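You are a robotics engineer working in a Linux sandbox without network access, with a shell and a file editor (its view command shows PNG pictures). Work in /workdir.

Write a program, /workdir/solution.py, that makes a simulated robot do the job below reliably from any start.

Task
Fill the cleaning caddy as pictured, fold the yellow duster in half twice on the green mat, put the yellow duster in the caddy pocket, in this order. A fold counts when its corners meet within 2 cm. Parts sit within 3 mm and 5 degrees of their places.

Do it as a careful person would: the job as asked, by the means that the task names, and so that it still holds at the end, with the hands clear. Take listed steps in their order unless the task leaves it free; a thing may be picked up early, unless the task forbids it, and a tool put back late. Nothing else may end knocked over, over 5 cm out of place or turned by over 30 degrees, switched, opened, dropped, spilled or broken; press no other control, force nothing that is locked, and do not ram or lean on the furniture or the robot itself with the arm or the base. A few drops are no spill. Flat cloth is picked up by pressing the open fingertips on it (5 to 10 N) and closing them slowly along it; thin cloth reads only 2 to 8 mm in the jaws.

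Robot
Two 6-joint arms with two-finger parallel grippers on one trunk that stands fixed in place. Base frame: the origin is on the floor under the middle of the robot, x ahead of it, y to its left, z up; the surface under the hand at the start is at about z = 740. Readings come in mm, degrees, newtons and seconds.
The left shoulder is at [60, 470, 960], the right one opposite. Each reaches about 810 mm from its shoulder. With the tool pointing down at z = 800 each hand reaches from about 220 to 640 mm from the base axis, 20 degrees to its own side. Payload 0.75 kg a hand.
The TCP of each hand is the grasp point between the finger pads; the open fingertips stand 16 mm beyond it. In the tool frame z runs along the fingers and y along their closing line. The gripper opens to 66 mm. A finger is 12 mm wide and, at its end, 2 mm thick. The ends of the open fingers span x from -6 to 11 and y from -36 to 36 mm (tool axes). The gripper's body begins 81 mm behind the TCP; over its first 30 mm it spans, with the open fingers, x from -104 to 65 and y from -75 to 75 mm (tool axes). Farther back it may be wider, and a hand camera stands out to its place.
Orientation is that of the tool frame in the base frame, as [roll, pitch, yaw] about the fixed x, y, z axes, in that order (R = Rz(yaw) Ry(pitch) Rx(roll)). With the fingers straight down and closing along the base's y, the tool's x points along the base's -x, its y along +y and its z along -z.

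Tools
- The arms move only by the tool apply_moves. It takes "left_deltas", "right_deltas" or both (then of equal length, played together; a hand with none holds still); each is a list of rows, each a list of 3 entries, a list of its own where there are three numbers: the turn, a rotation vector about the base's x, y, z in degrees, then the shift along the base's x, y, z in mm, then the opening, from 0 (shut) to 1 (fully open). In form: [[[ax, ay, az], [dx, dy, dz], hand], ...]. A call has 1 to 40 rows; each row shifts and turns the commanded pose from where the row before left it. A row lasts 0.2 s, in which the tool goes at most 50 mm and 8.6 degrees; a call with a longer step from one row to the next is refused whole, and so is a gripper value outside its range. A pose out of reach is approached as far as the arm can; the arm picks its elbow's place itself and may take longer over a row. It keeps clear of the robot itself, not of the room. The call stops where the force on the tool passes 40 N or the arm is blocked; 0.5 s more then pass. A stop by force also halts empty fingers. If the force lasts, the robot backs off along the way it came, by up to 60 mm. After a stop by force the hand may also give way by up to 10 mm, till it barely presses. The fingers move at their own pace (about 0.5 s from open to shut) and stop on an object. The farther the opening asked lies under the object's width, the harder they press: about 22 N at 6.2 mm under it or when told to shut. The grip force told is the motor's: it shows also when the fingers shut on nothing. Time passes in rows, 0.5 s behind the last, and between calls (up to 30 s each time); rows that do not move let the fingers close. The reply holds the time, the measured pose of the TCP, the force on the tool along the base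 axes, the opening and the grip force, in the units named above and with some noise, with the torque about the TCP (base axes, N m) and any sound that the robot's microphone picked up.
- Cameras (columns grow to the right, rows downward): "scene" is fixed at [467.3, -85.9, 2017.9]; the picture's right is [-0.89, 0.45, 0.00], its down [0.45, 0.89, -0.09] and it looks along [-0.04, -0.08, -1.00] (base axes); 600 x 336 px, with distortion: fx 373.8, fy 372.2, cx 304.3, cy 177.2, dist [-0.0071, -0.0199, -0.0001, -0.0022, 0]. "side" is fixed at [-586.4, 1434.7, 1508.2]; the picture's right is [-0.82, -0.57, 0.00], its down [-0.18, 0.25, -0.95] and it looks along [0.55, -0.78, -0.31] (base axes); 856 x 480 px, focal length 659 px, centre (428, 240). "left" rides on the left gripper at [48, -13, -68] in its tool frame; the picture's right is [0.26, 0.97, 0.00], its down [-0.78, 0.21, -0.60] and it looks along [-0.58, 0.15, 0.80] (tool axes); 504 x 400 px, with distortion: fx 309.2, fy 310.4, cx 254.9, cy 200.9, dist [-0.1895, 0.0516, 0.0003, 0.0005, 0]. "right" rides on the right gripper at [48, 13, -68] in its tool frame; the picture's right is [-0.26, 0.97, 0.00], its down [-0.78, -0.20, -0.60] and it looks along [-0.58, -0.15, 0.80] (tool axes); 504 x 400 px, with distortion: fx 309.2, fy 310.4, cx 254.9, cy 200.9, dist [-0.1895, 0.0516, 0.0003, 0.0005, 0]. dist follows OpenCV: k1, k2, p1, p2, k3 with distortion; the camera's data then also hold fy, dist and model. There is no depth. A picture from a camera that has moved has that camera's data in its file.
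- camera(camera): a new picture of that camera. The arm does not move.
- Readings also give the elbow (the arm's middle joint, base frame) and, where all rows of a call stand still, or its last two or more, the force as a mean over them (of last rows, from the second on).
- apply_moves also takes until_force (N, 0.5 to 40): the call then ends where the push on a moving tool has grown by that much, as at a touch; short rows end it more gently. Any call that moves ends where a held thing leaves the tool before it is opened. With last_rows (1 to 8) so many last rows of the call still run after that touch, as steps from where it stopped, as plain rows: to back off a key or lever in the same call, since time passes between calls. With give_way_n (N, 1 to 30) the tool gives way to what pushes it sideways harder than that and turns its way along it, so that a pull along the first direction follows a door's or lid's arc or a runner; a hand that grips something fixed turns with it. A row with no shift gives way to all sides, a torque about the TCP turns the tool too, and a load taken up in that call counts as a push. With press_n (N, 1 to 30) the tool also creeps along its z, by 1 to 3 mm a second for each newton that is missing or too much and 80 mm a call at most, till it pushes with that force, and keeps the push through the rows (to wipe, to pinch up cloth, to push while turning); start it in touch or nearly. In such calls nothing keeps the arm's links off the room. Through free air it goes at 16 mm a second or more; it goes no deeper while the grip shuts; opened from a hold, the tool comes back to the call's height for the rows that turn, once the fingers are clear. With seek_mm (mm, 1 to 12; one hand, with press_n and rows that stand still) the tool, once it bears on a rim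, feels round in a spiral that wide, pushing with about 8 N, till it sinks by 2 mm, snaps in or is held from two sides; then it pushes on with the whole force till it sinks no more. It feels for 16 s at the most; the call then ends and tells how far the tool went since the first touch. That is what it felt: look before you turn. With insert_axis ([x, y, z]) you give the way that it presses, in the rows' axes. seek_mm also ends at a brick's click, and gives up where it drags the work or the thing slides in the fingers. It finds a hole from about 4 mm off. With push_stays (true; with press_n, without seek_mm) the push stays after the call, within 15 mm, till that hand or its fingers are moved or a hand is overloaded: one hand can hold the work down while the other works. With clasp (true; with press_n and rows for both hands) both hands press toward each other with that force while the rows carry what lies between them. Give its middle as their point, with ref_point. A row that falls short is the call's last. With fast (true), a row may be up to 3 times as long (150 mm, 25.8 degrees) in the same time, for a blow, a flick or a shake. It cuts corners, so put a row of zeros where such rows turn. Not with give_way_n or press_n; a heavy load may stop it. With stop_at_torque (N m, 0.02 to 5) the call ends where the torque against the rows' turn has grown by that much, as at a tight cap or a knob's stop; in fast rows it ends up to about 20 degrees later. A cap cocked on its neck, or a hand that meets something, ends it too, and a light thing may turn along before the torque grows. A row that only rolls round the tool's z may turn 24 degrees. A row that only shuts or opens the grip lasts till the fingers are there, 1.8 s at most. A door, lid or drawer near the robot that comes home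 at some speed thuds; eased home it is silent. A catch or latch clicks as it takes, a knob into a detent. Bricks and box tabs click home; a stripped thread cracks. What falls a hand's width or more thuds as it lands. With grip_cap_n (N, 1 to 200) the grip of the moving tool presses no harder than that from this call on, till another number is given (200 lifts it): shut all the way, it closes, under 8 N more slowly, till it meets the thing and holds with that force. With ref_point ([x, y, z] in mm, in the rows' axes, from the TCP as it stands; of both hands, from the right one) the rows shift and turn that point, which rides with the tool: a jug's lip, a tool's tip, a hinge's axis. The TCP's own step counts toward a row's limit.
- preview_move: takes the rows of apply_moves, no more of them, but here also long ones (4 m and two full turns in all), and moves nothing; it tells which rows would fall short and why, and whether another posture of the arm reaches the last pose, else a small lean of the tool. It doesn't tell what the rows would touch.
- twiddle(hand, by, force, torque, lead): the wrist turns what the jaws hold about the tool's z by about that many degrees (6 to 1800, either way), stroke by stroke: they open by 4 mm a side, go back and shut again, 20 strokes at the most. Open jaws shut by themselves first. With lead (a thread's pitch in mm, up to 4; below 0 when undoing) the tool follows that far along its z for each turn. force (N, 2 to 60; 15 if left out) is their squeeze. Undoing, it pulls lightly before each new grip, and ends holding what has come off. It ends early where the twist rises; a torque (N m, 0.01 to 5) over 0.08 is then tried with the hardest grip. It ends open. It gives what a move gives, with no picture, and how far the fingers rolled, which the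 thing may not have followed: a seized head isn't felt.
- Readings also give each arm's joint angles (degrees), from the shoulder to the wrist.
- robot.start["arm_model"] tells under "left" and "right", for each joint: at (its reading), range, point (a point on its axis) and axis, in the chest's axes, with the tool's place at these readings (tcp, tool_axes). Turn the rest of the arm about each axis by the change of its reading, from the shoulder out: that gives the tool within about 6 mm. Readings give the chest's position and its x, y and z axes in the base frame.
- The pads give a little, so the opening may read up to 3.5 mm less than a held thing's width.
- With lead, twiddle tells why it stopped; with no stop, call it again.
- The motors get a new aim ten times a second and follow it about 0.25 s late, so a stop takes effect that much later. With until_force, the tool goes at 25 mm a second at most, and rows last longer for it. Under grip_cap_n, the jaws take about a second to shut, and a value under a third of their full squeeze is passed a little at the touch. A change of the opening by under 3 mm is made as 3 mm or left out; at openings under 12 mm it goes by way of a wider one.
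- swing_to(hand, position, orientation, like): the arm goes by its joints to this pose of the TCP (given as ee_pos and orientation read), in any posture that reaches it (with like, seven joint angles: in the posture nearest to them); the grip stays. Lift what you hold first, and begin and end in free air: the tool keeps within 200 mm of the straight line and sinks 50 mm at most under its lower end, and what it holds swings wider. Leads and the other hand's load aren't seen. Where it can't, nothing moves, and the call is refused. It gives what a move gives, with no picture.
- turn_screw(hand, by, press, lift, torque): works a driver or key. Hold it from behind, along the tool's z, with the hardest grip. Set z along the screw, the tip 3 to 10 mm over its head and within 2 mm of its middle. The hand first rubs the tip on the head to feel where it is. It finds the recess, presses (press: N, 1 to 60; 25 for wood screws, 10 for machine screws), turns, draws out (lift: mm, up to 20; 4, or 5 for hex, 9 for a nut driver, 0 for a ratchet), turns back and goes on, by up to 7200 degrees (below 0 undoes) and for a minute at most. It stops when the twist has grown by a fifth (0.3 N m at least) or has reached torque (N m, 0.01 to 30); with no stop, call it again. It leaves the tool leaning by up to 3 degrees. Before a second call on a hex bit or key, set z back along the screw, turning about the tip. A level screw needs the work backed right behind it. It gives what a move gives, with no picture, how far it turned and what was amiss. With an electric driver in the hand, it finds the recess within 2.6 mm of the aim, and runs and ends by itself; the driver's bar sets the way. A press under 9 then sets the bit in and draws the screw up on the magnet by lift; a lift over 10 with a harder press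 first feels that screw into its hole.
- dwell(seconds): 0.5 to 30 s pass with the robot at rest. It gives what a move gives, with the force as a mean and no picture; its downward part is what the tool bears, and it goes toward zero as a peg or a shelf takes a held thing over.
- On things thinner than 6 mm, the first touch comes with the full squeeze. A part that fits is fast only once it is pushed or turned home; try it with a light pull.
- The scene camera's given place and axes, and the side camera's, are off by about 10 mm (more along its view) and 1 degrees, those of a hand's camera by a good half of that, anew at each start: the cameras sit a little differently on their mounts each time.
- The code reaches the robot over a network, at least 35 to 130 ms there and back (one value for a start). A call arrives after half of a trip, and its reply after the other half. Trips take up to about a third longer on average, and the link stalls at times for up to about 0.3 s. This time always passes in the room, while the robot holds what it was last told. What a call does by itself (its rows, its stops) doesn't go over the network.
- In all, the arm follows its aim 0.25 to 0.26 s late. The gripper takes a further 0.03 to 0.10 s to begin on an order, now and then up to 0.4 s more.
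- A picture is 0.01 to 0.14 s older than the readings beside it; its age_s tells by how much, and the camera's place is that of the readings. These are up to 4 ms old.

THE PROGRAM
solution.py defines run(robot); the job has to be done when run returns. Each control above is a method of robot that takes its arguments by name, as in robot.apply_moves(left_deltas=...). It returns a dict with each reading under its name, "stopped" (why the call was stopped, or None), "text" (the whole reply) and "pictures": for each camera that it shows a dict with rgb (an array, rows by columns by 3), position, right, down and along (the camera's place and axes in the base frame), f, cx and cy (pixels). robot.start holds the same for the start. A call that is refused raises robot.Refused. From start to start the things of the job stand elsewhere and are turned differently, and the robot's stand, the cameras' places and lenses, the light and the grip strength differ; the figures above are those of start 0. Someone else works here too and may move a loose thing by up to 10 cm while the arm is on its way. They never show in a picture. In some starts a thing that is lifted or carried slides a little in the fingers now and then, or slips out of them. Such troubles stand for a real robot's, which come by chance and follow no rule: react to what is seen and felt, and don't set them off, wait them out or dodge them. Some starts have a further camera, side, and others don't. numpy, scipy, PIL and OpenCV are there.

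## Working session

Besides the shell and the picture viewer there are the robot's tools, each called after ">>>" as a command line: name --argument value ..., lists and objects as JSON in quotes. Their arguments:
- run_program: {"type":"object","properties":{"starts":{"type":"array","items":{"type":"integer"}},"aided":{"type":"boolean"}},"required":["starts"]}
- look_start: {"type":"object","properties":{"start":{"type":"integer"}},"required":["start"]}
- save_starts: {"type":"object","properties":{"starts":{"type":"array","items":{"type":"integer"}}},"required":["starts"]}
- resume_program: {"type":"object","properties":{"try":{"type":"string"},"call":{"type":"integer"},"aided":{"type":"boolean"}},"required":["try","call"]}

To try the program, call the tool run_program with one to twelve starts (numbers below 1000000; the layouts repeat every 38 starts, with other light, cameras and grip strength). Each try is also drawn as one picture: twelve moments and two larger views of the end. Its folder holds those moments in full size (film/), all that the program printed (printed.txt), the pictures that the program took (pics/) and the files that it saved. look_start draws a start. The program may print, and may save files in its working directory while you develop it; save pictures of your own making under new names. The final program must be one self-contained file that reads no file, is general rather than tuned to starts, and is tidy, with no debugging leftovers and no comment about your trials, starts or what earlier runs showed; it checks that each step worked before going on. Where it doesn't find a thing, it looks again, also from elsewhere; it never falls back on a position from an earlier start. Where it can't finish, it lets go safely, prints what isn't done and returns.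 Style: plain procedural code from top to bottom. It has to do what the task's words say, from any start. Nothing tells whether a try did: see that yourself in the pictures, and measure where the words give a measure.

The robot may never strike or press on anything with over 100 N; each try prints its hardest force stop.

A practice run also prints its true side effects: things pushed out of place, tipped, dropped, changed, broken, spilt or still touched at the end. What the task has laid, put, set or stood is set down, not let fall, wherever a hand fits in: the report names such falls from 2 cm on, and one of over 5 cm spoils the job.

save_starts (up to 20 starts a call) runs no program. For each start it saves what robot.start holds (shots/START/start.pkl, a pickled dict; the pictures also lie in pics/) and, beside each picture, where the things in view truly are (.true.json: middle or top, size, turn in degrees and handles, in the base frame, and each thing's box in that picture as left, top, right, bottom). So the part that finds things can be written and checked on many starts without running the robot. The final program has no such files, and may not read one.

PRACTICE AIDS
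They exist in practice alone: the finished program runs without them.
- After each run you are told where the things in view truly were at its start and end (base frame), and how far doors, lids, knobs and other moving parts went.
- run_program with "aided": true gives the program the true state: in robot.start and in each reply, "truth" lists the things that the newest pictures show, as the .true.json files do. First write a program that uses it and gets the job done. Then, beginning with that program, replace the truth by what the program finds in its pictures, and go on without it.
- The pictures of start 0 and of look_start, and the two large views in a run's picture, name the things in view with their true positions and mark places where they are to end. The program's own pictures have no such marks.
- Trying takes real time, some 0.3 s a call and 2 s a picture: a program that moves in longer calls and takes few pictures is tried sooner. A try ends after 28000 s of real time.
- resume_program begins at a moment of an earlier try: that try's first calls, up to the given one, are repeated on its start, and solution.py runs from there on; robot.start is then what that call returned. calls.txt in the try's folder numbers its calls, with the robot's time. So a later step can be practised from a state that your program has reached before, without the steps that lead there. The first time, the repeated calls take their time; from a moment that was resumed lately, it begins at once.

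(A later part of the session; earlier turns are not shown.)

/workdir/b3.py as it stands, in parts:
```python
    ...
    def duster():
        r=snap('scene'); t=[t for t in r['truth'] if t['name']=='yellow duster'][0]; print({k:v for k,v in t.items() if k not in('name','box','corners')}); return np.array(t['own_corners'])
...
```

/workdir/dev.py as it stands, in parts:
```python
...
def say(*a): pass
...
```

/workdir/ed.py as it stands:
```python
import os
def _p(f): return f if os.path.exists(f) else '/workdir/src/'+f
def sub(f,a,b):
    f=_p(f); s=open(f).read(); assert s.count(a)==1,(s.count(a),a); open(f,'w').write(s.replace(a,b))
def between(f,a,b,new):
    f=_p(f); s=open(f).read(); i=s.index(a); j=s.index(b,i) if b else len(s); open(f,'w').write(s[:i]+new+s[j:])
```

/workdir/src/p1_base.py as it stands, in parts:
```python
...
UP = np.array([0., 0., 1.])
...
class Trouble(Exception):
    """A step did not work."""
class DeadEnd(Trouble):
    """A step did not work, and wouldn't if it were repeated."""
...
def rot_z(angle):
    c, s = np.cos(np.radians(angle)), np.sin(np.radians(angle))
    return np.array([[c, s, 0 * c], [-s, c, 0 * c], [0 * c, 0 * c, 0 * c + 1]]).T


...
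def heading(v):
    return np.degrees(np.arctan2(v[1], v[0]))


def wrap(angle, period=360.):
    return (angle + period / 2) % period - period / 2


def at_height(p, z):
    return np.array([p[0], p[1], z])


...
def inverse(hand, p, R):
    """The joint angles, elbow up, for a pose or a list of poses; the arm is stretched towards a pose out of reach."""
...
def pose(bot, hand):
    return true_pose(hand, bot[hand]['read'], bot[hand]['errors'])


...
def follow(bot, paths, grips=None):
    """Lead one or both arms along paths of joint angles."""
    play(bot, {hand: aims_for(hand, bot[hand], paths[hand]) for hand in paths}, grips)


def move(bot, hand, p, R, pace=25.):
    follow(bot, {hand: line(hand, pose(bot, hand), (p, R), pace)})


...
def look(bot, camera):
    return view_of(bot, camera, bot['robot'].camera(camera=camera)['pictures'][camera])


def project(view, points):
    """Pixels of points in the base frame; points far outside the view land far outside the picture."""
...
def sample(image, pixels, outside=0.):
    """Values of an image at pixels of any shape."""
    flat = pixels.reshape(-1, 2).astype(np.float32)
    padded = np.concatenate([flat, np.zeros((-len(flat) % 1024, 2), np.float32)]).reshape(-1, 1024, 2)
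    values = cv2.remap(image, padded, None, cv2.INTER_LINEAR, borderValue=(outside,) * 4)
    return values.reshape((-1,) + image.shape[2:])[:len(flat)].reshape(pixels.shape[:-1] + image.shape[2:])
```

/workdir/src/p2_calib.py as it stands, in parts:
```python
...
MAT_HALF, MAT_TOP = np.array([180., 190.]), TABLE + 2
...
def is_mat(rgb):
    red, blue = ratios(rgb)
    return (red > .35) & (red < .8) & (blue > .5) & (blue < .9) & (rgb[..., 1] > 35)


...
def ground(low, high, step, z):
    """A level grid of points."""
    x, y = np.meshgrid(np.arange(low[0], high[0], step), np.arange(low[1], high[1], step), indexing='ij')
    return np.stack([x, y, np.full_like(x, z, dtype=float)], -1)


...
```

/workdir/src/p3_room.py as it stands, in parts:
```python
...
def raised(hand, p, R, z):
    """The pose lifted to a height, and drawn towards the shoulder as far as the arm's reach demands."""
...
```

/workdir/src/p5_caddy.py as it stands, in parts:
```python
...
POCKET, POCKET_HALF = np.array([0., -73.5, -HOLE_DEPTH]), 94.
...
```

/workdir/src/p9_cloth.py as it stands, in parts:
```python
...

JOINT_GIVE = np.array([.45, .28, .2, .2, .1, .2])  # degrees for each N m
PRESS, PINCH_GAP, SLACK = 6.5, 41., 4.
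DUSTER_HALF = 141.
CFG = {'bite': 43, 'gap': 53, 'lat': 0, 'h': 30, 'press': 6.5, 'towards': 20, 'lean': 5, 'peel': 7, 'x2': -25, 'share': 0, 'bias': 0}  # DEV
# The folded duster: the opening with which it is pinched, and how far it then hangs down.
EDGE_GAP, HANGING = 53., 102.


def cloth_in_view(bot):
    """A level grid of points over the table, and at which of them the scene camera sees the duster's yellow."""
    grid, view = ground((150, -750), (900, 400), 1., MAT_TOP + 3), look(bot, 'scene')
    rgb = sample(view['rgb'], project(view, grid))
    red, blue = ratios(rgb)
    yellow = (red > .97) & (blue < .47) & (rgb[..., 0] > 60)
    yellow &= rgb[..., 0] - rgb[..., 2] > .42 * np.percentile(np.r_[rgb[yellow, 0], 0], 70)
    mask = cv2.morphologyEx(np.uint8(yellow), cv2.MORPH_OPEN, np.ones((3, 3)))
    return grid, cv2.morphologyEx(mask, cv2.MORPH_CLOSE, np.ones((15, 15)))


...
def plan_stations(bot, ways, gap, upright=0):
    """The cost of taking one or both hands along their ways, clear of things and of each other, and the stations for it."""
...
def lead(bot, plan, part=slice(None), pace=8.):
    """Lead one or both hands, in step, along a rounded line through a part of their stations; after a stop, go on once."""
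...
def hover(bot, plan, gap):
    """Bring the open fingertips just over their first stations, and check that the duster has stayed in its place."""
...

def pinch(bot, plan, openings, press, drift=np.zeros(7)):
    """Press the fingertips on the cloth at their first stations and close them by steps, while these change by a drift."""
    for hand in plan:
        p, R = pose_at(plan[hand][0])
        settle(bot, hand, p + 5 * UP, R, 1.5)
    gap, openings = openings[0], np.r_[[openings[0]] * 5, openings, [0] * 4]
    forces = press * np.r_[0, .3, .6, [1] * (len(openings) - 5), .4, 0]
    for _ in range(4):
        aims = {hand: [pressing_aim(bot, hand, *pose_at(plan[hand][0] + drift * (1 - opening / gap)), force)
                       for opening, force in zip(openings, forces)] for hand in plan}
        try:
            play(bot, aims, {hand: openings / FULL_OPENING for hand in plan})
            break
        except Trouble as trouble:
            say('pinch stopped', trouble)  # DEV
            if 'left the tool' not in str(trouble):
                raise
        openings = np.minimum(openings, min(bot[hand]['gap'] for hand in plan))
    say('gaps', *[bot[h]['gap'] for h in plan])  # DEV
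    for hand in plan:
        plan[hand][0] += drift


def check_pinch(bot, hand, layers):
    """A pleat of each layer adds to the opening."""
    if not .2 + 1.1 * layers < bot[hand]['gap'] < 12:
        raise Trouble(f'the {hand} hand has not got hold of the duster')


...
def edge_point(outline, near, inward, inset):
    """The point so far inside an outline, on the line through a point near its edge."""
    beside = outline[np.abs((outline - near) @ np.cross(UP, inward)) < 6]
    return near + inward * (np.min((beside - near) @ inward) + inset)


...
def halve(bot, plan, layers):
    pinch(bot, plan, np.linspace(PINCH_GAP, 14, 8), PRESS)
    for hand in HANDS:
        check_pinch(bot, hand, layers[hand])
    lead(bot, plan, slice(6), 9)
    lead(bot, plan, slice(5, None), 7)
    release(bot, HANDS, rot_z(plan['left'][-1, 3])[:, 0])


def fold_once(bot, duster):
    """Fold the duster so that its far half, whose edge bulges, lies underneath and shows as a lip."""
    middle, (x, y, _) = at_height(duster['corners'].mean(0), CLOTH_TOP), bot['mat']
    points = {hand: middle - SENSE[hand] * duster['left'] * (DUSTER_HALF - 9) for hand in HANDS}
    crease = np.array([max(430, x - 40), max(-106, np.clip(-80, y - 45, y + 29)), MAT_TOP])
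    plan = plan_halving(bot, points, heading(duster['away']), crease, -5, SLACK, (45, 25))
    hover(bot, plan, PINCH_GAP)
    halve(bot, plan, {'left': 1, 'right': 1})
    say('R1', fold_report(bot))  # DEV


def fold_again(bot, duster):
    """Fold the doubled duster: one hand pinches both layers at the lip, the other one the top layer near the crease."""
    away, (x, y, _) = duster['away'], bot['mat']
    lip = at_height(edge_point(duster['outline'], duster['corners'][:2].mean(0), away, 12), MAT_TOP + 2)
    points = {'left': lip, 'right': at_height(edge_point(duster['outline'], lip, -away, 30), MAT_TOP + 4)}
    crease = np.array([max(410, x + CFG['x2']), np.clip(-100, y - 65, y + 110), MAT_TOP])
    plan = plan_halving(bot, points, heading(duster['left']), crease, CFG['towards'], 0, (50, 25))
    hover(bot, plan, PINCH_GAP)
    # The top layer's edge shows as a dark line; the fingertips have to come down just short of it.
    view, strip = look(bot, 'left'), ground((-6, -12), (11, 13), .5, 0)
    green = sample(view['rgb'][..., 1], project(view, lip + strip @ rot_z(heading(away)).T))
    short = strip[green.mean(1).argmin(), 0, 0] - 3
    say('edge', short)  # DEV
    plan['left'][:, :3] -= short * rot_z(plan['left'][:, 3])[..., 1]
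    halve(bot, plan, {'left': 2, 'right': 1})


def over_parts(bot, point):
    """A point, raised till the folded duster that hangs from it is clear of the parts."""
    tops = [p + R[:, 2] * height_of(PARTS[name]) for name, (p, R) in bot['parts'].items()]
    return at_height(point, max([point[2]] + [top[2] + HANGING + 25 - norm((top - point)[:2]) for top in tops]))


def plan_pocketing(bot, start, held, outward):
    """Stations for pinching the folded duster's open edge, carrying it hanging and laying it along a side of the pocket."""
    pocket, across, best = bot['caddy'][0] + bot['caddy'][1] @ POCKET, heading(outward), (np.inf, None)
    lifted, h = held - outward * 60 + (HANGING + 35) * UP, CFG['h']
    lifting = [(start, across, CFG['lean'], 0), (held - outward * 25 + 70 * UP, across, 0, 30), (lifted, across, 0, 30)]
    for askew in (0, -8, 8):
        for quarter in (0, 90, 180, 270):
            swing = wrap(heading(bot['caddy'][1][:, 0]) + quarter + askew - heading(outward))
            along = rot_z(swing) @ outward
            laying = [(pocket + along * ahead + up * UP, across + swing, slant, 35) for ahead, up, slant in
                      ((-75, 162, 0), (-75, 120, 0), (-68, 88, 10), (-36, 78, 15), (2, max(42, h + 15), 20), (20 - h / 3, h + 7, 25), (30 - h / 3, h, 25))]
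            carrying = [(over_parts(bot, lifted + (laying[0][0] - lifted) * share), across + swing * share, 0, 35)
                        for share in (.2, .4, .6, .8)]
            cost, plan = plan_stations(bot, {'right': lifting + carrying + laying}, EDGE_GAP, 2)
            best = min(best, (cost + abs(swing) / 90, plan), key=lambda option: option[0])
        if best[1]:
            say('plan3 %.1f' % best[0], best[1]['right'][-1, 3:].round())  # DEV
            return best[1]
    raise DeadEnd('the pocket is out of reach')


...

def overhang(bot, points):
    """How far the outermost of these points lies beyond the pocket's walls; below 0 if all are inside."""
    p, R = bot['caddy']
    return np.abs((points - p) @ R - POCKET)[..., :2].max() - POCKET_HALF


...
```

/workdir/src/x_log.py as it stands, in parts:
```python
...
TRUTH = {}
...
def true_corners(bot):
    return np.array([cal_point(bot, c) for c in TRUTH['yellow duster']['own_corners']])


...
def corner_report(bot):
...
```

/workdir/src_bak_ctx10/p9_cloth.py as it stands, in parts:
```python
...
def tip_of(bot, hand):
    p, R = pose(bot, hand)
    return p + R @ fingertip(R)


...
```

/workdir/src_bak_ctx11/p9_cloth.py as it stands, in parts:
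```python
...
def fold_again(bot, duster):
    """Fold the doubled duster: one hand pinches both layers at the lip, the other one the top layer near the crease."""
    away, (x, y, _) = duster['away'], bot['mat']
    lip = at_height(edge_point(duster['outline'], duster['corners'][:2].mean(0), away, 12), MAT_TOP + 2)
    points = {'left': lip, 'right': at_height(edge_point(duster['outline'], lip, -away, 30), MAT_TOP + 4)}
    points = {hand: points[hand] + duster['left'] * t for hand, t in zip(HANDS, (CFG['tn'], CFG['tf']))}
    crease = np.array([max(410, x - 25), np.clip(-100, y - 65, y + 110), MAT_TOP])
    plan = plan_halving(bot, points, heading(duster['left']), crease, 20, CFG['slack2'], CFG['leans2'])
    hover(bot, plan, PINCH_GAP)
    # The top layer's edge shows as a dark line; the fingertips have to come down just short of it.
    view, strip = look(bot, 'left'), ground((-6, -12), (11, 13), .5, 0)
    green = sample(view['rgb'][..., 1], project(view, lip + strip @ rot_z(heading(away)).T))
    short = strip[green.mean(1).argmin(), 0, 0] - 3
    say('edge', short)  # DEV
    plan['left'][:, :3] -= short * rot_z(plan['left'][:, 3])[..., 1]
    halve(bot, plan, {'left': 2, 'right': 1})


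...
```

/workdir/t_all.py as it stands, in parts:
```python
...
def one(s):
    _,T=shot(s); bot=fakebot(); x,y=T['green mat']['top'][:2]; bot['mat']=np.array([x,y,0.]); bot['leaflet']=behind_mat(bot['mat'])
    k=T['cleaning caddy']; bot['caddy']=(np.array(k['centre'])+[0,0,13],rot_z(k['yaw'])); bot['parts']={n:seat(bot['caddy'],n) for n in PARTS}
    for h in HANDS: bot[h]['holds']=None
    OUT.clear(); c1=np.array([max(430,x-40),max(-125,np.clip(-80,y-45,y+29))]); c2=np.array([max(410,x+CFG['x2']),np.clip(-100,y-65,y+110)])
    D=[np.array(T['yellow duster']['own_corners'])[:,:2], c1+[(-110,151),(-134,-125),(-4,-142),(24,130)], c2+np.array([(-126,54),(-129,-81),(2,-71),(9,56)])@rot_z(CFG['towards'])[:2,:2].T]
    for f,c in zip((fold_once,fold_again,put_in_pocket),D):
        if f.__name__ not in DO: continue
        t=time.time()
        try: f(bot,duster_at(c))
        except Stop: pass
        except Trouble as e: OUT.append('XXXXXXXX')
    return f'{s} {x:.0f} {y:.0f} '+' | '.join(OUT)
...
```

View /tmp/v.png

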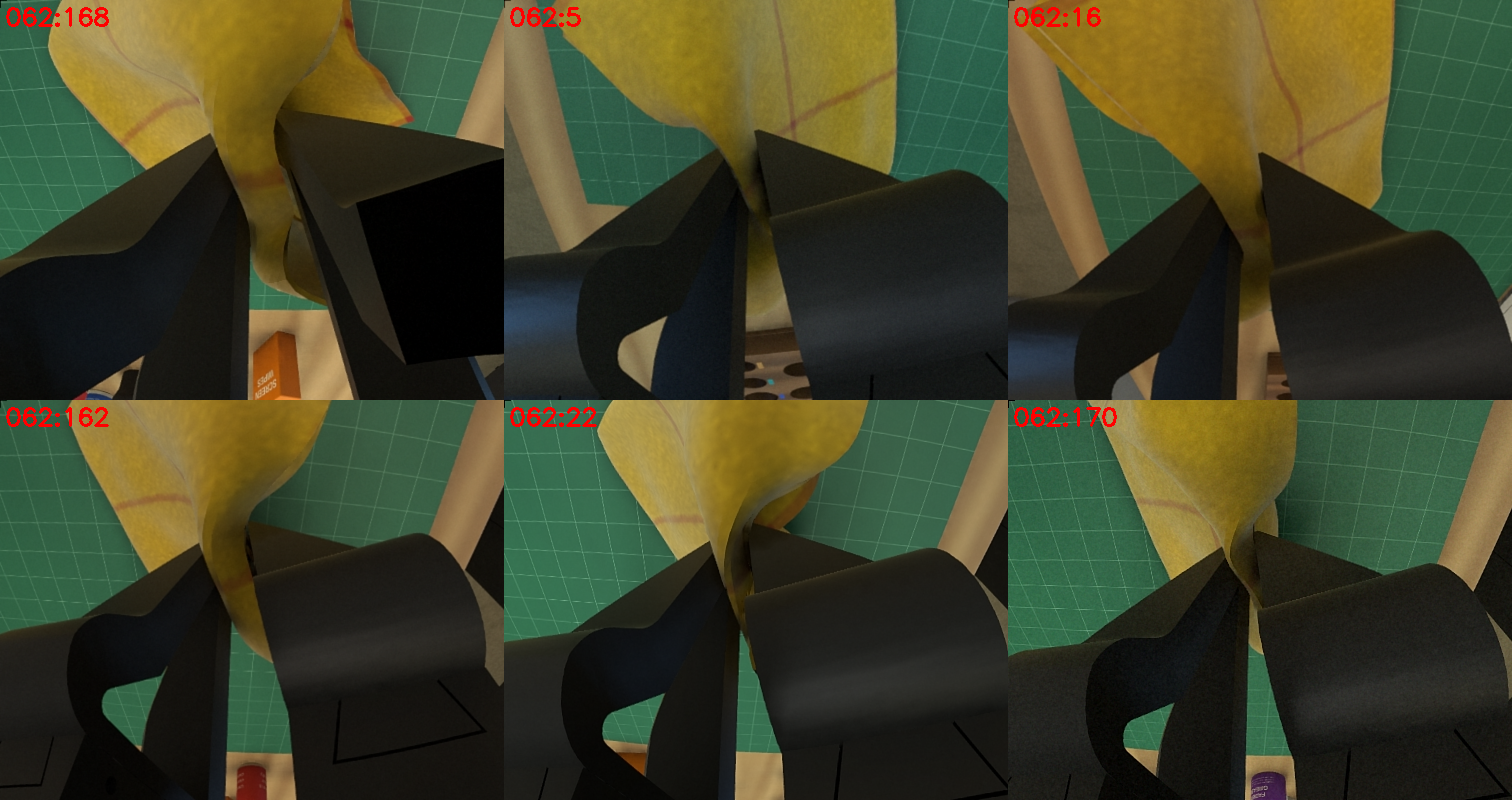

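```bash
cd /workdir && cp -r src src_bak_ctx12 && PYTHONPATH=. python3 - <<'EOF'
from ed import *
f='src/p9_cloth.py'
between(f,"JOINT_GIVE = ","def cloth_in_view",'''JOINT_GIVE = np.array([.45, .28, .2, .2, .1, .2])  # degrees for each N m
DUSTER_HALF = 141.
# For folding: the opening and the force (N) with which the fingertips come down on the duster.
PINCH_GAP, PINCH_PRESS = 41., 6.5
# For carrying: the same, how far in from its edge the folded duster is held, and how far it then hangs down.
EDGE_GAP, EDGE_PRESS, BITE, HANGING = 60., 5., 52., 102.


''')
sub(f,"np.linspace(PINCH_GAP, 14, 8), PRESS)","PINCH_GAP, PINCH_PRESS)")
sub(f,"def pinch(bot, plan, openings, press, drift=np.zeros(7)):","def pinch(bot, plan, gap, press, drift=0):")
sub(f,"gap, openings = openings[0], np.r_[[openings[0]] * 5, openings, [0] * 4]","openings = np.r_[[gap] * 5, np.linspace(gap, 14, 8), [0] * 4]")
sub(f,"crease, -5, SLACK, (45, 25))","crease, -5, 4, (45, 25))")
sub(f,"max(410, x + CFG['x2'])","max(410, x - 25)")
sub(f,"crease, CFG['towards'], 0, (50, 25))","crease, 20, 0, (50, 25))")
between(f,"def plan_pocketing(","def overhang(",'''def plan_pocketing(bot, held, outward):
    """Stations for pinching the folded duster's open edge, carrying it hanging and laying it along a side of the pocket."""
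    pocket, across, best = bot['caddy'][0] + bot['caddy'][1] @ POCKET, heading(outward), (np.inf, None)
    lifted = held - outward * 60 + (HANGING + 35) * UP
    # With the first lean the inner finger rests on the duster, and the outer one on the mat beside it.
    lifting = [(held + outward * EDGE_GAP / 2, across, 4.2, 0), (held - outward * 25 + 70 * UP, across, 15, 0),
               (lifted, across, 0, 30)]
    for askew in (0, -8, 8):
        for quarter in (0, 90, 180, 270):
            swing = wrap(heading(bot['caddy'][1][:, 0]) + quarter + askew - across)
            laying = [(pocket + rot_z(swing) @ outward * ahead + up * UP, across + swing, lean, 35) for ahead, up, lean in
                      ((-73, 162, 0), (-73, 120, 0), (-66, 88, 10), (-34, 78, 15), (4, 45, 20), (12, 37, 25), (22, 30, 25))]
            carrying = [(over_parts(bot, lifted + (laying[0][0] - lifted) * share), across + swing * share, 0, 35)
                        for share in (.2, .4, .6, .8)]
            cost, plan = plan_stations(bot, {'right': lifting + carrying + laying}, EDGE_GAP, 2)
            best = min(best, (cost + abs(swing) / 90, plan), key=lambda option: option[0])
        if best[1]:
            say('plan3 %.1f' % best[0], best[1]['right'][-1, 3:].round())  # DEV
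            return best[1]
    raise DeadEnd('the pocket is out of reach')


def drop_edge(bot, outward):
    """Open the right hand so that its outer finger leaves the duster's edge room to sink down."""
    p, R = pose(bot, 'right')
    follow(bot, {'right': [inverse('right', p + outward * aside, R) for aside in (8, 12, 12)]}, {'right': [.9]})
    move(bot, 'right', *raised('right', p + outward * 12, R, p[2] + 70), 8)


def put_in_pocket(bot, duster):
    """Carry the folded duster by all four layers at the middle of its near edge, so that they stay together."""
    outward = -duster['away']
    held = at_height(edge_point(duster['outline'], duster['corners'][:2].mean(0), -outward, BITE), MAT_TOP + 3)
    plan = plan_pocketing(bot, held, outward)
    hover(bot, plan, EDGE_GAP)
    pinch(bot, plan, EDGE_GAP, EDGE_PRESS, np.r_[-outward * EDGE_GAP / 2, 0, 7, 0, 0])
    check_pinch(bot, 'right', 2)
    lead(bot, plan, slice(2))
    view, beneath = look(bot, 'right'), ground((-15, -45), (16, 46), 2., 0) @ rot_z(heading(outward)).T
    bare = is_mat(sample(view['rgb'], project(view, at_height(held, MAT_TOP) + beneath))).mean()
    say('under %.2f' % bare, (true_corners(bot)[:, 2] - 742).round() if TRUTH else '')  # DEV
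    if bare < .02:
        lead(bot, {'right': plan['right'][1::-1] + np.r_[6 * UP - 10 * outward, 0, 0, 0, 0]})
        drop_edge(bot, outward)
        raise Trouble("the duster's lowest layer was not caught")
    lead(bot, plan, slice(1, 8), 10)
    look(bot, 'right')  # DEV
    say('hang', (true_corners(bot)[:, 2] - tip_of(bot, 'right')[2]).round() if TRUTH else '', bot['right']['gap'])  # DEV
    lead(bot, plan, slice(7, None), 7)
    drop_edge(bot, rot_z(plan['right'][-1, 3])[:, 0])
    say('R3', corner_report(bot))  # DEV


''')
EOF
grep -n "CFG\|SLACK" src/p*.py; ./build.sh e0.py; sed -i "s/x+CFG\['x2'\]/x-25/; s/CFG\['towards'\]/20/; s/max(-125,/max(-106,/" t_all.py; (python3 t_all.py "pass" "fold_once fold_again put_in_pocket" > /tmp/all.txt 2>&1 &); cat src/p2_calib.py src/p3_room.py
```

```text
2225 solution.py


# ---------------------------------------------------------------- the mat, and calibrating the arms on it

MAT_HALF, MAT_TOP = np.array([180., 190.]), TABLE + 2
MAT_COLOUR = np.array([.59, 1., .70])


def ratios(rgb):
    return (rgb[..., 0] + 1) / (rgb[..., 1] + 1), (rgb[..., 2] + 1) / (rgb[..., 1] + 1)


def is_mat(rgb):
    red, blue = ratios(rgb)
    return (red > .35) & (red < .8) & (blue > .5) & (blue < .9) & (rgb[..., 1] > 35)


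def is_duster(rgb):
    red, blue = ratios(rgb)
    return (red > 1.05) & (red < 1.6) & (blue < .42) & (rgb[..., 0] > 60)


def is_wood(rgb):
    red, blue = ratios(rgb)
    return (red > 1.1) & (red < 1.5) & (blue > .45) & (blue < .82) & (rgb[..., 0] > 60)


def ground(low, high, step, z):
    """A level grid of points."""
    x, y = np.meshgrid(np.arange(low[0], high[0], step), np.arange(low[1], high[1], step), indexing='ij')
    return np.stack([x, y, np.full_like(x, z, dtype=float)], -1)


def find_mat(views):
    """The mat's middle and turn (x, y, angle), to a centimetre or two, or None."""
    grid = ground((100, -600), (900, 500), 5., MAT_TOP)
    votes = np.zeros(grid.shape[:2], np.float32)
    for view in views:
        rgb = sample(view['rgb'], project(view, grid))
        votes += 1. * (is_mat(rgb) | is_duster(rgb)) - is_wood(rgb)
    votes = np.sign(votes)
    around = ground((-300, -300), (301, 301), 5., 0)
    best = (0, None)
    for angle in range(-30, 31, 3):
        outside = np.max(np.abs(around @ rot_z(angle))[..., :2] - MAT_HALF, -1)
        kernel = (1. * (outside < 0) - ((outside > 0) & (outside < 35))).astype(np.float32)
        score = cv2.filter2D(votes, -1, kernel, borderType=cv2.BORDER_CONSTANT) / np.sum(outside < 0)
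        if score.max() > max(best[0], .7):
            best = (score.max(), np.r_[grid[np.unravel_index(score.argmax(), score.shape)][:2], angle])
    return best[1]


def mat_outline(view):
    """Rays to where the mat meets the table in a picture, and rays to points just outside these."""
    rgb = view['rgb']
    green = rgb[..., 1] - rgb[..., 0]
    mask = cv2.morphologyEx(is_mat(rgb).astype(np.uint8), cv2.MORPH_OPEN, np.ones((3, 3)))
    contours = cv2.findContours(mask, cv2.RETR_LIST, cv2.CHAIN_APPROX_NONE)[0]
    pixels = np.concatenate([np.ones((1, 2))] + [c[::3, 0] for c in contours if len(c) > 60])
    smooth = cv2.GaussianBlur(green, (0, 0), 2)
    out = -unit(sample(np.dstack([cv2.Sobel(smooth, -1, 1, 0), cv2.Sobel(smooth, -1, 0, 1)]), pixels))
    across = np.arange(-4, 5.1, .5)
    colours = sample(rgb, pixels[:, None] + out[:, None] * across[:, None])
    good = is_mat(colours[:, 1]) & is_mat(colours[:, 3]) & is_wood(colours[:, -1]) & is_wood(colours[:, -3])
    profile = colours[..., 1] - colours[..., 0]
    share = (profile - profile[:, -2:-1]) / np.maximum(profile[:, 1:2] - profile[:, -2:-1], 1)
    pixels = pixels + out * (across[0] - .25 + .5 * np.clip(share, 0, 1).sum(1))[:, None]
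    return rays(view, pixels)[good], rays(view, pixels + out)[good]


def mat_misfit(p, R, outline, mat, sides=None):
    """How far, as an angle seen from a camera, the outline lies from the mat's sides; and which sides these are."""
    frame, middle = rot_z(mat[2]), np.r_[mat[:2], 0]
    normals = np.array([[1., 0], [0, 1], [-1, 0], [0, -1]])
    p, R = (p - middle) @ frame, frame.T @ R
    points = on_level(p, outline[0] @ R.T, MAT_TOP)
    if sides is None:
        outward = on_level(p, outline[1] @ R.T, MAT_TOP) - points
        beyond = points[:, :2] @ normals.T - np.tile(MAT_HALF, 2)
        sides = np.argmin(np.abs(beyond) + 300 * (unit(outward[:, :2]) @ normals.T < .3), 1)
    half = MAT_HALF[sides % 2]
    sees_flank = normals[sides] @ p[:2] > half
    points = on_level(p, outline[0] @ R.T, np.where(sees_flank, TABLE, MAT_TOP))
    return (np.sum(points[:, :2] * normals[sides], 1) - half) / norm(points - p), sides


def calibrate(bot, views, mat):
    """Fit both arms' joint and camera errors, and the mat's place, to the mat's outline in the hands' pictures."""
    outlines = [mat_outline(view) for view in views]
    spread = np.r_[ERROR_SPREAD, ERROR_SPREAD, 50, 50, 5]
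    prior = np.r_[0 * ERROR_SPREAD, 0 * ERROR_SPREAD, mat]
    x = np.r_[bot['left']['errors'], bot['right']['errors'], mat]

    def misfits(x, sides):
        found = []
        for view, outline, side in zip(views, outlines, sides):
            errors = x[:-3].reshape(2, -1)[HANDS.index(view['camera'])]
            found.append(mat_misfit(*camera_pose(view['camera'], view['read'], errors), outline, x[-3:], side))
        return np.concatenate([f[0] for f in found]) * 310, [f[1] for f in found]

    for tolerance in (20, 15, 10, 7, 5, 3, 2, 1.5, 1, 1, .7, .7, .7):
        sides = misfits(x, [None] * len(views))[1]
        x = refine(lambda x: misfits(x, sides)[0], x, prior, spread, tolerance, 1.)
    (bot['left']['errors'], bot['right']['errors']), bot['mat'] = x[:-3].reshape(2, -1), x[-3:]
    for view in views:
        place_camera(view, bot[view['camera']]['errors'])
    return np.abs(misfits(x, sides)[0])


def balance_colours(bot, views):
    """Take each camera's colour cast off its pictures, these and all later ones, going by the mat's green."""
    for camera in {view['camera'] for view in views}:
        mine = [view for view in views if view['camera'] == camera]
        green = np.concatenate([view['rgb'][is_mat(view['rgb'])] for view in mine])
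        gains = np.float32(MAT_COLOUR / np.median(green / green[:, 1:2], 0))
        bot['gains'][camera] = bot['gains'].get(camera, 1) * gains
        for view in mine:
            view['rgb'] *= gains


def align_scene_camera(bot, view):
    """Correct the scene camera's given pose so that it sees the mat where the hands found it."""
    outline, x, spread = mat_outline(view), np.zeros(6), np.array([10., 10, 15, 1, 1, 1])

    def misfits(x, sides=None):
        return mat_misfit(view['p'] + x[:3], turn(x[3:]) @ view['R'], outline, bot['mat'], sides)

    for tolerance in (20, 10, 5, 3, 2, 1, .7, .5, .5):
        sides = misfits(x)[1]
        x = refine(lambda x: misfits(x, sides)[0] * view['f'][0], x, np.zeros(6), spread, tolerance, .7)
    bot['scene'] = view['p'], view['R'] = view['p'] + x[:3], turn(x[3:]) @ view['R']


# ---------------------------------------------------------------- keeping clear of things

def box_points(low, high, spacing):
    axes = [np.linspace(a, b, int(np.ceil((b - a) / spacing)) + 1) for a, b in zip(low, high)]
    points = np.stack(np.meshgrid(*axes), -1).reshape(-1, 3)
    return points[np.any((points == low) | (points == high), 1)]


def finger_points(gap):
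    """Points on both fingers, in the tool frame."""
    back = np.array([0., 6, 12, 20, 28, 37, 46, 56, 66, 80])
    low, high = np.maximum(-3.5 - .3 * back, -24), np.minimum(8.5 + .3 * back, 30)
    return np.concatenate([(low + (high - low) * along, side * (gap / 2 + out * (2 + .28 * back)), 16 - back)
                           for side in (-1, 1) for out in (0, 1) for along in (0, .5, 1)], 1).T


def body_points(hand):
    """Points on the gripper's rail, motor and cameras and on the wrist, in the tool frame."""
    camera = CAMERA_AT[hand] + [4, 0, -6]
    return np.concatenate([box_points([-20, -75, -108], [20, 75, -81], 15), box_points(camera - 14, camera + 14, 14),
                           box_points([-104, -24, -140], [-50, 24, -88], 18),
                           box_points([-30, -32, -230], [30, 32, -110], 32)])


BODY = {hand: body_points(hand) for hand in HANDS}


def solid(centre, half, R=np.eye(3), is_round=False):
    return {'centre': np.array(centre, float), 'half': np.array(half, float), 'R': R, 'round': is_round}


def distance_to(solids, points):
    """How far each point is from the nearest of these boxes and cylinders."""
    flat = np.ascontiguousarray(points.reshape(-1, 3).T)
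    least = np.full(flat.shape[1], np.inf)
    for s in solids:
        over = np.abs(s['R'].T @ flat - (s['centre'] @ s['R'])[:, None])
        if s['round']:
            over[0] = np.sqrt(over[0] ** 2 + over[1] ** 2)
        over -= s['half'][:, None]
        least = np.minimum(least, np.sqrt(np.sum(np.maximum(over, 0) ** 2, 0)) + np.minimum(over.max(0), 0))
    return least.reshape(points.shape[:-1])


def furniture(bot):
    """The table, the robot's own stand, the leaflet behind the mat, and the synthesizer's end of the table."""
    foot, frame = bot['leaflet']
    return [solid([500, 0, TABLE - 500], [2000, 2000, 500]), solid([0, 0, 640], [192, 800, 200]),
            solid(foot + frame @ [146, 0, 96], [84, 212, 153], frame @ rot_y(30)),
            solid(foot + frame @ [20, 1000, 0], [260, 290, 80], frame)]


def clearance(hand, p, R, gap, solids, load=()):
    points = np.concatenate([finger_points(gap), BODY[hand], np.reshape(load, (-1, 3))])
    return distance_to(solids, p + points @ R.T).min()


def path_clearance(hand, path, gap, solids, load=()):
    points = np.concatenate([finger_points(gap), BODY[hand], np.reshape(load, (-1, 3))])
    return distance_to(solids, np.array([p + points @ R.T for p, R in (forward(hand, q) for q in path)])).min()


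def raised(hand, p, R, z):
    """The pose lifted to a height, and drawn towards the shoulder as far as the arm's reach demands."""
    p = at_height(p, max(p[2], z))
    for _ in range(40):
        if inverse(hand, p, R)[2] >= JOINT_LOW[2] - 1:
            break
        p = p + 5 * unit(at_height(SHOULDER[hand], p[2]) - p)
    return p, R


def route(bot, hand, p, R, solids, margin=20., pace=28.):
    """Joint angles that take a hand to a pose: directly if the way is free, else up, over and down."""
    here, goal, gap, load = pose(bot, hand), (p, R), bot[hand]['gap'], bot[hand]['load']
    margin = min(margin, *(clearance(hand, *end, gap, solids, load) - 1.5 for end in (here, goal)))
    best = (-np.inf, None)
    for z, back in ((0, 0), (880, 0), (920, 0), (960, 0), (1000, 0), (1000, 70), (1060, 70), (1060, 160)):
        first, last = (raised(hand, end[0] + back * unit(at_height(SHOULDER[hand] - end[0], 0)), end[1], z)
                       for end in (here, goal))
        path = arc(hand, inverse(hand, *first), inverse(hand, *last), pace)
        if z:
            path = line(hand, here, first, pace) + path + line(hand, last, goal, pace)
        free = path_clearance(hand, path, gap, solids, load)
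        if free > best[0]:
            best = (free, path)
        if free >= margin:
            break
    return best[1]


def unexplored(bot):
    """What the hands keep clear of while they don't know yet what stands on the table."""
    return furniture(bot) + [solid([500, 0, TABLE], [2000, 2000, 115])]


def parking_pose(hand):
    """A pose at a hand's own side, out of the other hand's way and out of the scene camera's view."""
    return SHOULDER[hand] + [210, -SENSE[hand] * 150, 60], tool_frame(-SENSE[hand] * 35)


def park(bot, hands, solids):
    follow(bot, {hand: route(bot, hand, *parking_pose(hand), solids) for hand in hands})


def viewpoint(hand, target, distance, R):
    """The pose with this turn of the tool at which its camera sees the target just above the open fingertips."""
    return target - R @ (CAMERA_AT[hand] + distance * turn(CAMERA_TURN[hand]) @ unit(np.array([0, -.2, 1]))), R


def viewpoints(hand, target, distances, solids, steepness=.7, count=600, margin=25):
    """Poses within reach and clear of things from which a hand's camera looks down on the target."""
    rng, found = np.random.default_rng(0), []
    for _ in range(count):
        towards = heading(target - SHOULDER[hand]) + rng.uniform(-50, 50)
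        R = tool_frame(towards, rng.uniform(-30, 60), rng.uniform(-170, 170))
        p, R = viewpoint(hand, target, rng.uniform(*distances), R)
        if (-unit(target - p - R @ CAMERA_AT[hand])[2] > steepness and joint_room(hand, p, R) > 5
                and clearance(hand, p, R, FULL_OPENING, solids) > margin):
            found.append((p, R))
    return found


def most_varied(hand, poses, count):
    """So many of the poses, as different in their joint angles as can be, in an order that is short to travel."""
    q = np.array([inverse(hand, *candidate) for candidate in poses]) / [25, 25, 35, 40, 30, 80]
    chosen = [int(np.argmin(q[:, 5]))]
    while len(chosen) < min(count, len(poses)):
        chosen.append(int(np.argmax(norm(q[:, None] - q[chosen]).min(1))))
    return [poses[i] for i in sorted(chosen, key=lambda i: q[i, 5])]


def look_from(bot, hand, p, R, solids):
    path = route(bot, hand, p, R, solids)
    follow(bot, {hand: path + path[-1:] * 2}, {hand: [bot[hand]['grip']]})
    return look(bot, hand)
```

```bash
cd /workdir && cat src/p7_find.py; cat src/p6_plan.py
```

```text
# ---------------------------------------------------------------- looking for things

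def middle_of(name, where):
    return where[0] + where[1][:, 2] * height_of(PARTS[name]) / 2


def is_standing(where):
    return where[1][2, 2] > .7


def other_parts(bot, name):
    return [s for other, where in bot['parts'].items() if other != name for s in part_solids(other, *where)]


def travel(bot, hand, goal, solids, gap=None, rest=0):
    """Take a hand to a pose by a free way, set its opening on the way, and let it rest for some rows."""
    path = route(bot, hand, *goal, solids)
    follow(bot, {hand: path + path[-1:] * rest}, None if gap is None else {hand: [min(gap / FULL_OPENING, 1)]})


def make_way(bot, hand, solids):
    """Park the other hand, unless it is parked."""
    other = HANDS[hand == 'left']
    if norm(pose(bot, other)[0] - parking_pose(other)[0]) > 50:
        park(bot, [other], solids)


def inspect(bot, hand, target, R, distance, solids, blockers=()):
    """A picture of a target, with the tool turned about like R, from a pose that is safe and has it in sight."""
    options = sorted((abs(lean) / 15 + abs(swing) / 25 + 6 * (farther - 1), lean, swing, farther)
                     for lean in range(-48, 49, 12) for swing in range(-60, 61, 20) for farther in (1, 1.2, 1.45, 1.8))
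    best = (-np.inf, None)
    for _, lean, swing, farther in options:
        p, turned = viewpoint(hand, target, distance * farther, rot_z(swing) @ R @ rot_y(lean))
        eye = p + turned @ CAMERA_AT[hand]
        if joint_room(hand, p, turned) > 3 and unit(eye - target)[2] > .55:
            sight = np.linspace(target - 15 * UP, eye, 20)[2:]
            free = clearance(hand, p, turned, FULL_OPENING, solids)
            merit = min(free, distance_to(blockers, sight).min() + 5) if free > 10 else -np.inf
            best = max(best, (merit, (p, turned)), key=lambda option: option[0])
            if merit > 20:
                break
    if best[1] is None:
        raise Trouble('there is no place to look from')
    make_way(bot, hand, solids)
    travel(bot, hand, best[1], solids, gap=FULL_OPENING, rest=2)
    return look(bot, hand)


def facing(hand, target, tilt=0., roll=0.):
    return tool_frame(heading(target - SHOULDER[hand]), tilt, roll)


def on_ground(bot, points):
    """These points at the height of what lies under them: the table, the mat, the duster or the caddy."""
    known = bot['ground'][0]
    distance, nearest = cKDTree(known[:, :2]).query(points[:, :2])
    z = np.where(distance < 15, known[nearest, 2], TABLE)
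    local = ((points - bot['caddy'][0]) @ bot['caddy'][1])[:, :2]
    z[np.all(np.abs(local) < CADDY_HALF, 1)] = TABLE + CADDY_HEIGHT
    z[np.all(np.abs(local - POCKET[:2]) < POCKET_HALF, 1)] = TABLE + CADDY_HEIGHT + POCKET[2]
    return np.c_[points[:, :2], z]


def resting_poses(bot, name, where):
    """How a part can rest near a rough pose, each with the spread for a fit: on the ground, or seated or cocked in its hole."""
    (p, R), part, middle, home = where, PARTS[name], middle_of(name, where), seat(bot['caddy'], name)
    found = [(at_height(p, on_ground(bot, middle[None])[0, 2] + lift_of(name, R)), R,
              [8, 8, .5, .7, .7, 10 * ('size' in part)] if is_standing(where) else [8, 8, 1.5, 2, 2, 10])]
    if norm((middle - home[0])[:2]) < 40:
        found.append((*home, [2, 2, 2, 1, 1, 1]))
        for lean, towards in product((6, 12, 20), range(0, 360, 90 if 'size' in part else 45)):
            sunk = norm(rot_z(towards)[:2, 0] * part['foot']) * np.sin(np.radians(lean))
            found.append((home[0] + (HOLE_DEPTH - sunk) * UP, home[1] @ rot_z(towards) @ rot_y(lean) @ rot_z(-towards), [3] * 6))
    return found


def pin_down(bot, name, views, where):
    """How well pictures bear out a part at rest near a rough pose, from 0 to 1, and its exact pose."""
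    blockers, best = other_parts(bot, name) + caddy_solids(bot['caddy']), (-1, None)
    for p, R, spread in resting_poses(bot, name, where):
        p, R, in_sight, share = fit_part(name, views, p, R, blockers, spread)
        score = part_score(name, views, p[None], R)[0]
        say('   pin', name, p, 'n %d share %.2f score %.2f' % (in_sight, share, score), truth_off(bot, name, middle_of(name, (p, R))))  # DEV
        best = max(best, (share * (in_sight > 20 and score > .15), (p, R)), key=lambda fit: fit[0])
    return best


def seek_part(bot, name, views, low, high, turns):
    """Search pictures for a part in an area, and note its pose if it is there."""
    score, p, R = search_part(name, views, on_ground(bot, ground(low, high, 5., 0).reshape(-1, 3)), turns)
    share, where = pin_down(bot, name, views, (p, R)) if score > .15 else (0, None)
    if share > .55:
        bot['parts'][name] = where
    return share > .55


def survey(bot):
    """Look over the left part of the table, from more and more places, until all parts are found."""
    solids, views = unexplored(bot), []
    low, high = bot['mat'][:2] + [-260, -200], bot['mat'][:2] + [400, 660]
    for spots in (((-110, 400), (-110, 230), (30, 270), (190, 300), (170, 420), (20, 420)),
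                  ((240, 280), (50, 150), (-100, 60), (50, 530))):
        for spot in spots:
            target = at_height(bot['mat'][:2] + spot, TABLE + 40)
            views.append(inspect(bot, 'left', target, facing('left', target), 330, solids))
        for name in PARTS:
            if name not in bot['parts']:
                seek_part(bot, name, views, low, high, standing_turns(name))
        if len(bot['parts']) == len(PARTS):
            return


def find_again(bot, name):
    """Look for a part, standing or lying, all over the table, beginning where it was last."""
    last = bot['last seen'].get(name, bot['mat'] + [0, 300, 0])
    spots = ground((330, -720), (700, 560), 140., TABLE + 20).reshape(-1, 3)
    spots = [at_height(last, TABLE + 20)] + sorted(spots, key=lambda spot: norm((spot - last)[:2]))
    solids = obstacles(bot) + unexplored(bot)
    for spot in spots:
        hand = HANDS[int(spot[1] < -40)]
        try:
            views = [inspect(bot, hand, spot, facing(hand, spot, 0, roll), 300, solids) for roll in (-40, 40)]
        except Trouble:
            continue
        for turns in (standing_turns(name) + lying_turns(name), standing_turns(name)):
            if seek_part(bot, name, views, spot[:2] - 150, spot[:2] + 150, turns):
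                return
    raise DeadEnd(f'the {name} cannot be found')


def note_caddy(bot, caddy):
    bot['caddy'] = caddy
    bot['parts'].update({name: seat(caddy, name) for name in bot['filled']})


def find_caddy(bot):
    """Find the caddy in the scene camera's picture, and with an empty right hand take a closer look."""
    park(bot, HANDS, unexplored(bot))
    scene = look(bot, 'scene')
    score, caddy = search_caddy(scene, bot['filled'])
    if score < .3:
        raise Trouble('the caddy cannot be found')
    caddy = fit_caddy([scene], caddy, bot['filled'], reaches=(3, 2))[:2]
    say('caddy score %.2f' % score, caddy[0], truth_off(bot, 'cleaning caddy', caddy[0]))  # DEV
    if not bot['right']['holds']:
        target = caddy[0] + caddy[1] @ [0, 95, 0]
        views = [inspect(bot, 'right', target, facing('right', target, 10, roll), 250, unexplored(bot)) for roll in (-50, 50)]
        blockers = [s for name in bot['filled'] for s in part_solids(name, *seat(caddy, name))]
        *caddy, in_sight, share = fit_caddy(views, caddy, bot['filled'], blockers)
        say('caddy', caddy[0], in_sight, share, truth_off(bot, 'cleaning caddy', caddy[0]))  # DEV
    note_caddy(bot, tuple(caddy))


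def check_caddy(bot, view):
    """Update the caddy's pose from the right hand's picture; false if that shows the caddy to be elsewhere."""
    name, best = bot['right']['holds'], (0, None)
    blockers = other_parts(bot, name) + (part_solids(name, *compose(pose(bot, 'right'), bot['right']['held'])) if name else [])
    for reaches in ((6, 4, 3, 2), (16, 11, 7, 4, 3, 2)):
        p, R, in_sight, share = fit_caddy([view], bot['caddy'], bot['filled'], blockers, (3, 3, .7, .1, .1, .7), reaches)
        say('   caddy', p - bot['caddy'][0], 'n %d share %.2f' % (in_sight, share))  # DEV
        if in_sight < 25:
            return True
        best = max(best, (share, (p, R)), key=lambda fit: fit[0])
        if share > .8:
            break
    if best[0] > .55:
        note_caddy(bot, best[1])
    return best[0] > .55


def look_ahead(bot, hand):
    """A picture of the middle of the table, from a hand's own side."""
    target = np.array([470., -SENSE[hand] * 60, TABLE])
    view = inspect(bot, hand, target, facing(hand, target), 420, unexplored(bot))
    park(bot, [hand], unexplored(bot))
    return view


def get_bearings(bot):
    """Calibrate the arms and the cameras, and find the mat, the leaflet, the caddy and the parts."""
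    bot.update({'leaflet': behind_mat(np.array([400., 0, 0])), 'parts': {}, 'filled': [], 'last seen': {}})
    park(bot, HANDS, unexplored(bot))
    TAG[0] = 'scene'  # DEV
    scene = look(bot, 'scene')
    bot['mat'] = find_mat([scene])
    if bot['mat'] is None:
        bot['mat'] = find_mat([scene] + [look_ahead(bot, hand) for hand in HANDS])
    if bot['mat'] is None:
        raise Trouble('the mat cannot be found')
    bot['leaflet'], views = behind_mat(bot['mat']), []
    TAG[0] = 'mat'  # DEV
    for hand in HANDS:
        target = at_height(bot['mat'], MAT_TOP) + [-30, -SENSE[hand] * 50, 0]
        for p, R in most_varied(hand, viewpoints(hand, target, (300, 460), unexplored(bot), .75), 10):
            views.append(look_from(bot, hand, p, R, unexplored(bot)))
        park(bot, [hand], unexplored(bot))
    balance_colours(bot, views + [scene])
    misfit = calibrate(bot, views, bot['mat'])
    if np.median(misfit) > 1:
        raise Trouble("the hands' pictures of the mat don't agree")
    align_scene_camera(bot, scene)
    find_ground(bot, scene)
    bot['leaflet'] = fit_leaflet(views + [scene], fit_leaflet([scene], behind_mat(bot['mat'])))
    say('cal %.2f' % np.median(misfit), bot['mat'], 'leaflet', bot['leaflet'][0])  # DEV
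    TAG[0] = 'caddy'  # DEV
    find_caddy(bot)
    TAG[0] = 'survey'  # DEV
    survey(bot)
    return True


# ---------------------------------------------------------------- choosing how to hold a part

PAD = np.array([2.5, 0., 0.])
ROOM_TO_GRIP, ROOM_TO_LET_GO, MIN_STRAIN = 18., 8., .6
CLOTH_TOP, CLOTH_COST = MAT_TOP + 2, 1.5


def obstacles(bot, but=None):
    parts = [s for name, where in bot['parts'].items() if name != but for s in part_solids(name, *where)]
    return furniture(bot) + caddy_solids(bot['caddy']) + parts


@cache
def grips_on(name):
    """Ways to hold a part: the tool's pose in the part's frame, the width between the pads, and a cost.

    A box is best held near the end that faces the hand's camera. Taken askew, it turns as the pads close.
    """
    part, found = PARTS[name], []
    length, width = part['size'][:2] if 'size' in part else (0, part['width'])
    best = min(0, 25 - length / 2)
    sides = [(0, width, offset, abs(offset - best) / 12) for offset in {best, 0, min(0, 14 - length / 2), -best}]
    sides += [(0, width, min(0, 14 - length / 2) - 8, 3.5)]
    if 'size' in part:
        sides += [(skew, width, best, abs(skew) / 4) for skew in (-35, -20, 20, 35)]
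        sides += [(90, length, 0, 1)] * (length < FULL_OPENING - 10)
    for towards, width, offset, extra in sides:
        for tilt in (-30, -15, 0, 10, 20, 30, 40, 46, 51, 55, 59, 64, 90):
            for height in part['hold']:
                R = tool_frame(towards, tilt)
                p = np.array([offset, 0, height]) - R @ PAD
                if distance_to(part_solids(name, np.zeros(3), np.eye(3)), p + BODY['right'] @ R.T).min() > 7:
                    found.append({'at': (p, R), 'width': width, 'cost': extra + (tilt / 35) ** 2 + (tilt < 0) + height / 80,
                                  'gap': min(width + ROOM_TO_GRIP + abs(wrap(towards, 90)) / 2, FULL_OPENING)})
    return sorted(found, key=lambda grip: grip['cost'])


def spins_of(name):
    """The turns about its own axis that leave a part as it is."""
    return [(np.zeros(3), rot_z(angle)) for angle in range(0, 360, 180 if 'size' in PARTS[name] else 15)]


def strain(hand, p, R):
    """A cost for the posture at a pose and just above it; infinite where the arm can't take them."""
    room = min(joint_room(hand, p, R), joint_room(hand, p + 30 * UP, R) + 2)
    if room < 2:
        return np.inf
    q = inverse(hand, p, R)
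    return 8 / room + (q[3] / 70) ** 2 + (q[5] / 170) ** 2


def crowding(hand, p, R, gap, solids):
    """A cost for how near the hand passes to things on its way straight down to a pose."""
    points = np.concatenate([finger_points(gap), BODY[hand]]) @ R.T
    near = [s for s in solids if distance_to([s], p) < 280]
    free = distance_to(near, np.array([raised(hand, p, R, p[2] + rise)[0] + points for rise in (0, 25, 55)])).min()
    return np.inf if free < 1.5 else 8 / min(free, 20) - .4


def best_reach(hand, name, where, at, gap, solids):
    """The lowest cost of holding a part at a pose, with the tool at a pose in its frame; and the tool's pose for that."""
    poses = [compose(compose(where, spin), at) for spin in spins_of(name)]
    best = (np.inf, None)
    for cost, i in sorted((strain(hand, *candidate), i) for i, candidate in enumerate(poses)):
        if cost >= best[0]:
            break
        cost += crowding(hand, *poses[i], gap, solids)
        if cost < best[0]:
            best = (cost, poses[i])
    return best


def plan_carry(bot, hand, name, start, ends, known):
    """The cheapest way for a hand to carry a part to one of these (cost, pose) ends: cost, grip, tool's pose, end.

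    The costs of letting go at the ends are kept in a dict, for other calls with the same hand and ends.
    """
    solids, best = obstacles(bot, name), (np.inf, None, None, None)
    for i, grip in enumerate(grips_on(name)):
        if grip['cost'] + ends[0][0] + MIN_STRAIN >= best[0]:
            break
        cost, tool = best_reach(hand, name, start, grip['at'], grip['gap'], solids)
        for j, (extra, end) in enumerate(ends):
            so_far = grip['cost'] + cost + extra
            if so_far < best[0] and (i, j) not in known:
                known[i, j] = best_reach(hand, name, end, grip['at'], grip['width'] + ROOM_TO_LET_GO, solids)[0]
            if so_far < best[0] and so_far + known[i, j] < best[0]:
                best = (so_far + known[i, j], grip, tool, end)
    return best


def find_ground(bot, view):
    """Points between the arms, each with its height and the radius of the even surface around it."""
    grid = ground(bot['mat'][:2] - [215, 400], bot['mat'][:2] + [180, 400], 4., MAT_TOP)
    rgb, radius = sample(view['rgb'], project(view, grid)), np.zeros(grid.shape[:2])
    on_mat = np.max(np.abs((grid - at_height(bot['mat'], 0)) @ rot_z(bot['mat'][2]))[..., :2] - MAT_HALF, -1) < 0
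    cloth = cv2.morphologyEx(np.uint8(is_duster(rgb)), cv2.MORPH_CLOSE, np.ones((7, 7))) > 0
    for z, even in ((TABLE, ~on_mat & ~cloth), (MAT_TOP, on_mat & ~cloth), (CLOTH_TOP, cloth)):
        grid[even, 2] = z
        radius += 4 * cv2.distanceTransform(np.pad(np.uint8(even), 1), cv2.DIST_L2, 5)[1:-1, 1:-1]
    bot['ground'] = grid[::3, ::3].reshape(-1, 3), radius[::3, ::3].ravel()


def meeting_places(bot, name, lying):
    """Free poses for a part within both arms' reach, each with the cost of taking it on from there to its hole."""
    part, (points, radius) = PARTS[name], bot['ground']
    size = height_of(part) / 2 if lying else max(part['foot'])
    free = distance_to(obstacles(bot, name)[1:], points + 20 * UP) - size
    far = np.max([norm((points - SHOULDER[hand])[:, :2]) for hand in HANDS], 0)
    rank = np.where((radius > size + 7) & (free > 35), np.maximum(far, 570) - np.minimum(free, 90), np.inf)
    rank += CLOTH_COST * 50 * (points[:, 2] > MAT_TOP)
    ends, known = [], {}
    while len(ends) < 8 and np.isfinite(rank.min()):
        p = points[rank.argmin()]
        rank[norm(points - p) < 45] = np.inf
        for angle in (0, 45, 90, 135) if 'size' in part or lying else [0]:
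            R = rot_z(angle + 150) @ rot_y(90) @ rot_z(90) if lying else rot_z(angle)
            where = (p + UP * lift_of(name, R) - R[:, 2] * [1, 1, 0] * height_of(part) / 2, R)
            cost = plan_carry(bot, 'right', name, where, [(0, seat(bot['caddy'], name))], known)[0]
            ends.append((min(cost, 30) + CLOTH_COST * (p[2] > MAT_TOP), where))
    return sorted(ends, key=lambda end: end[0])
```

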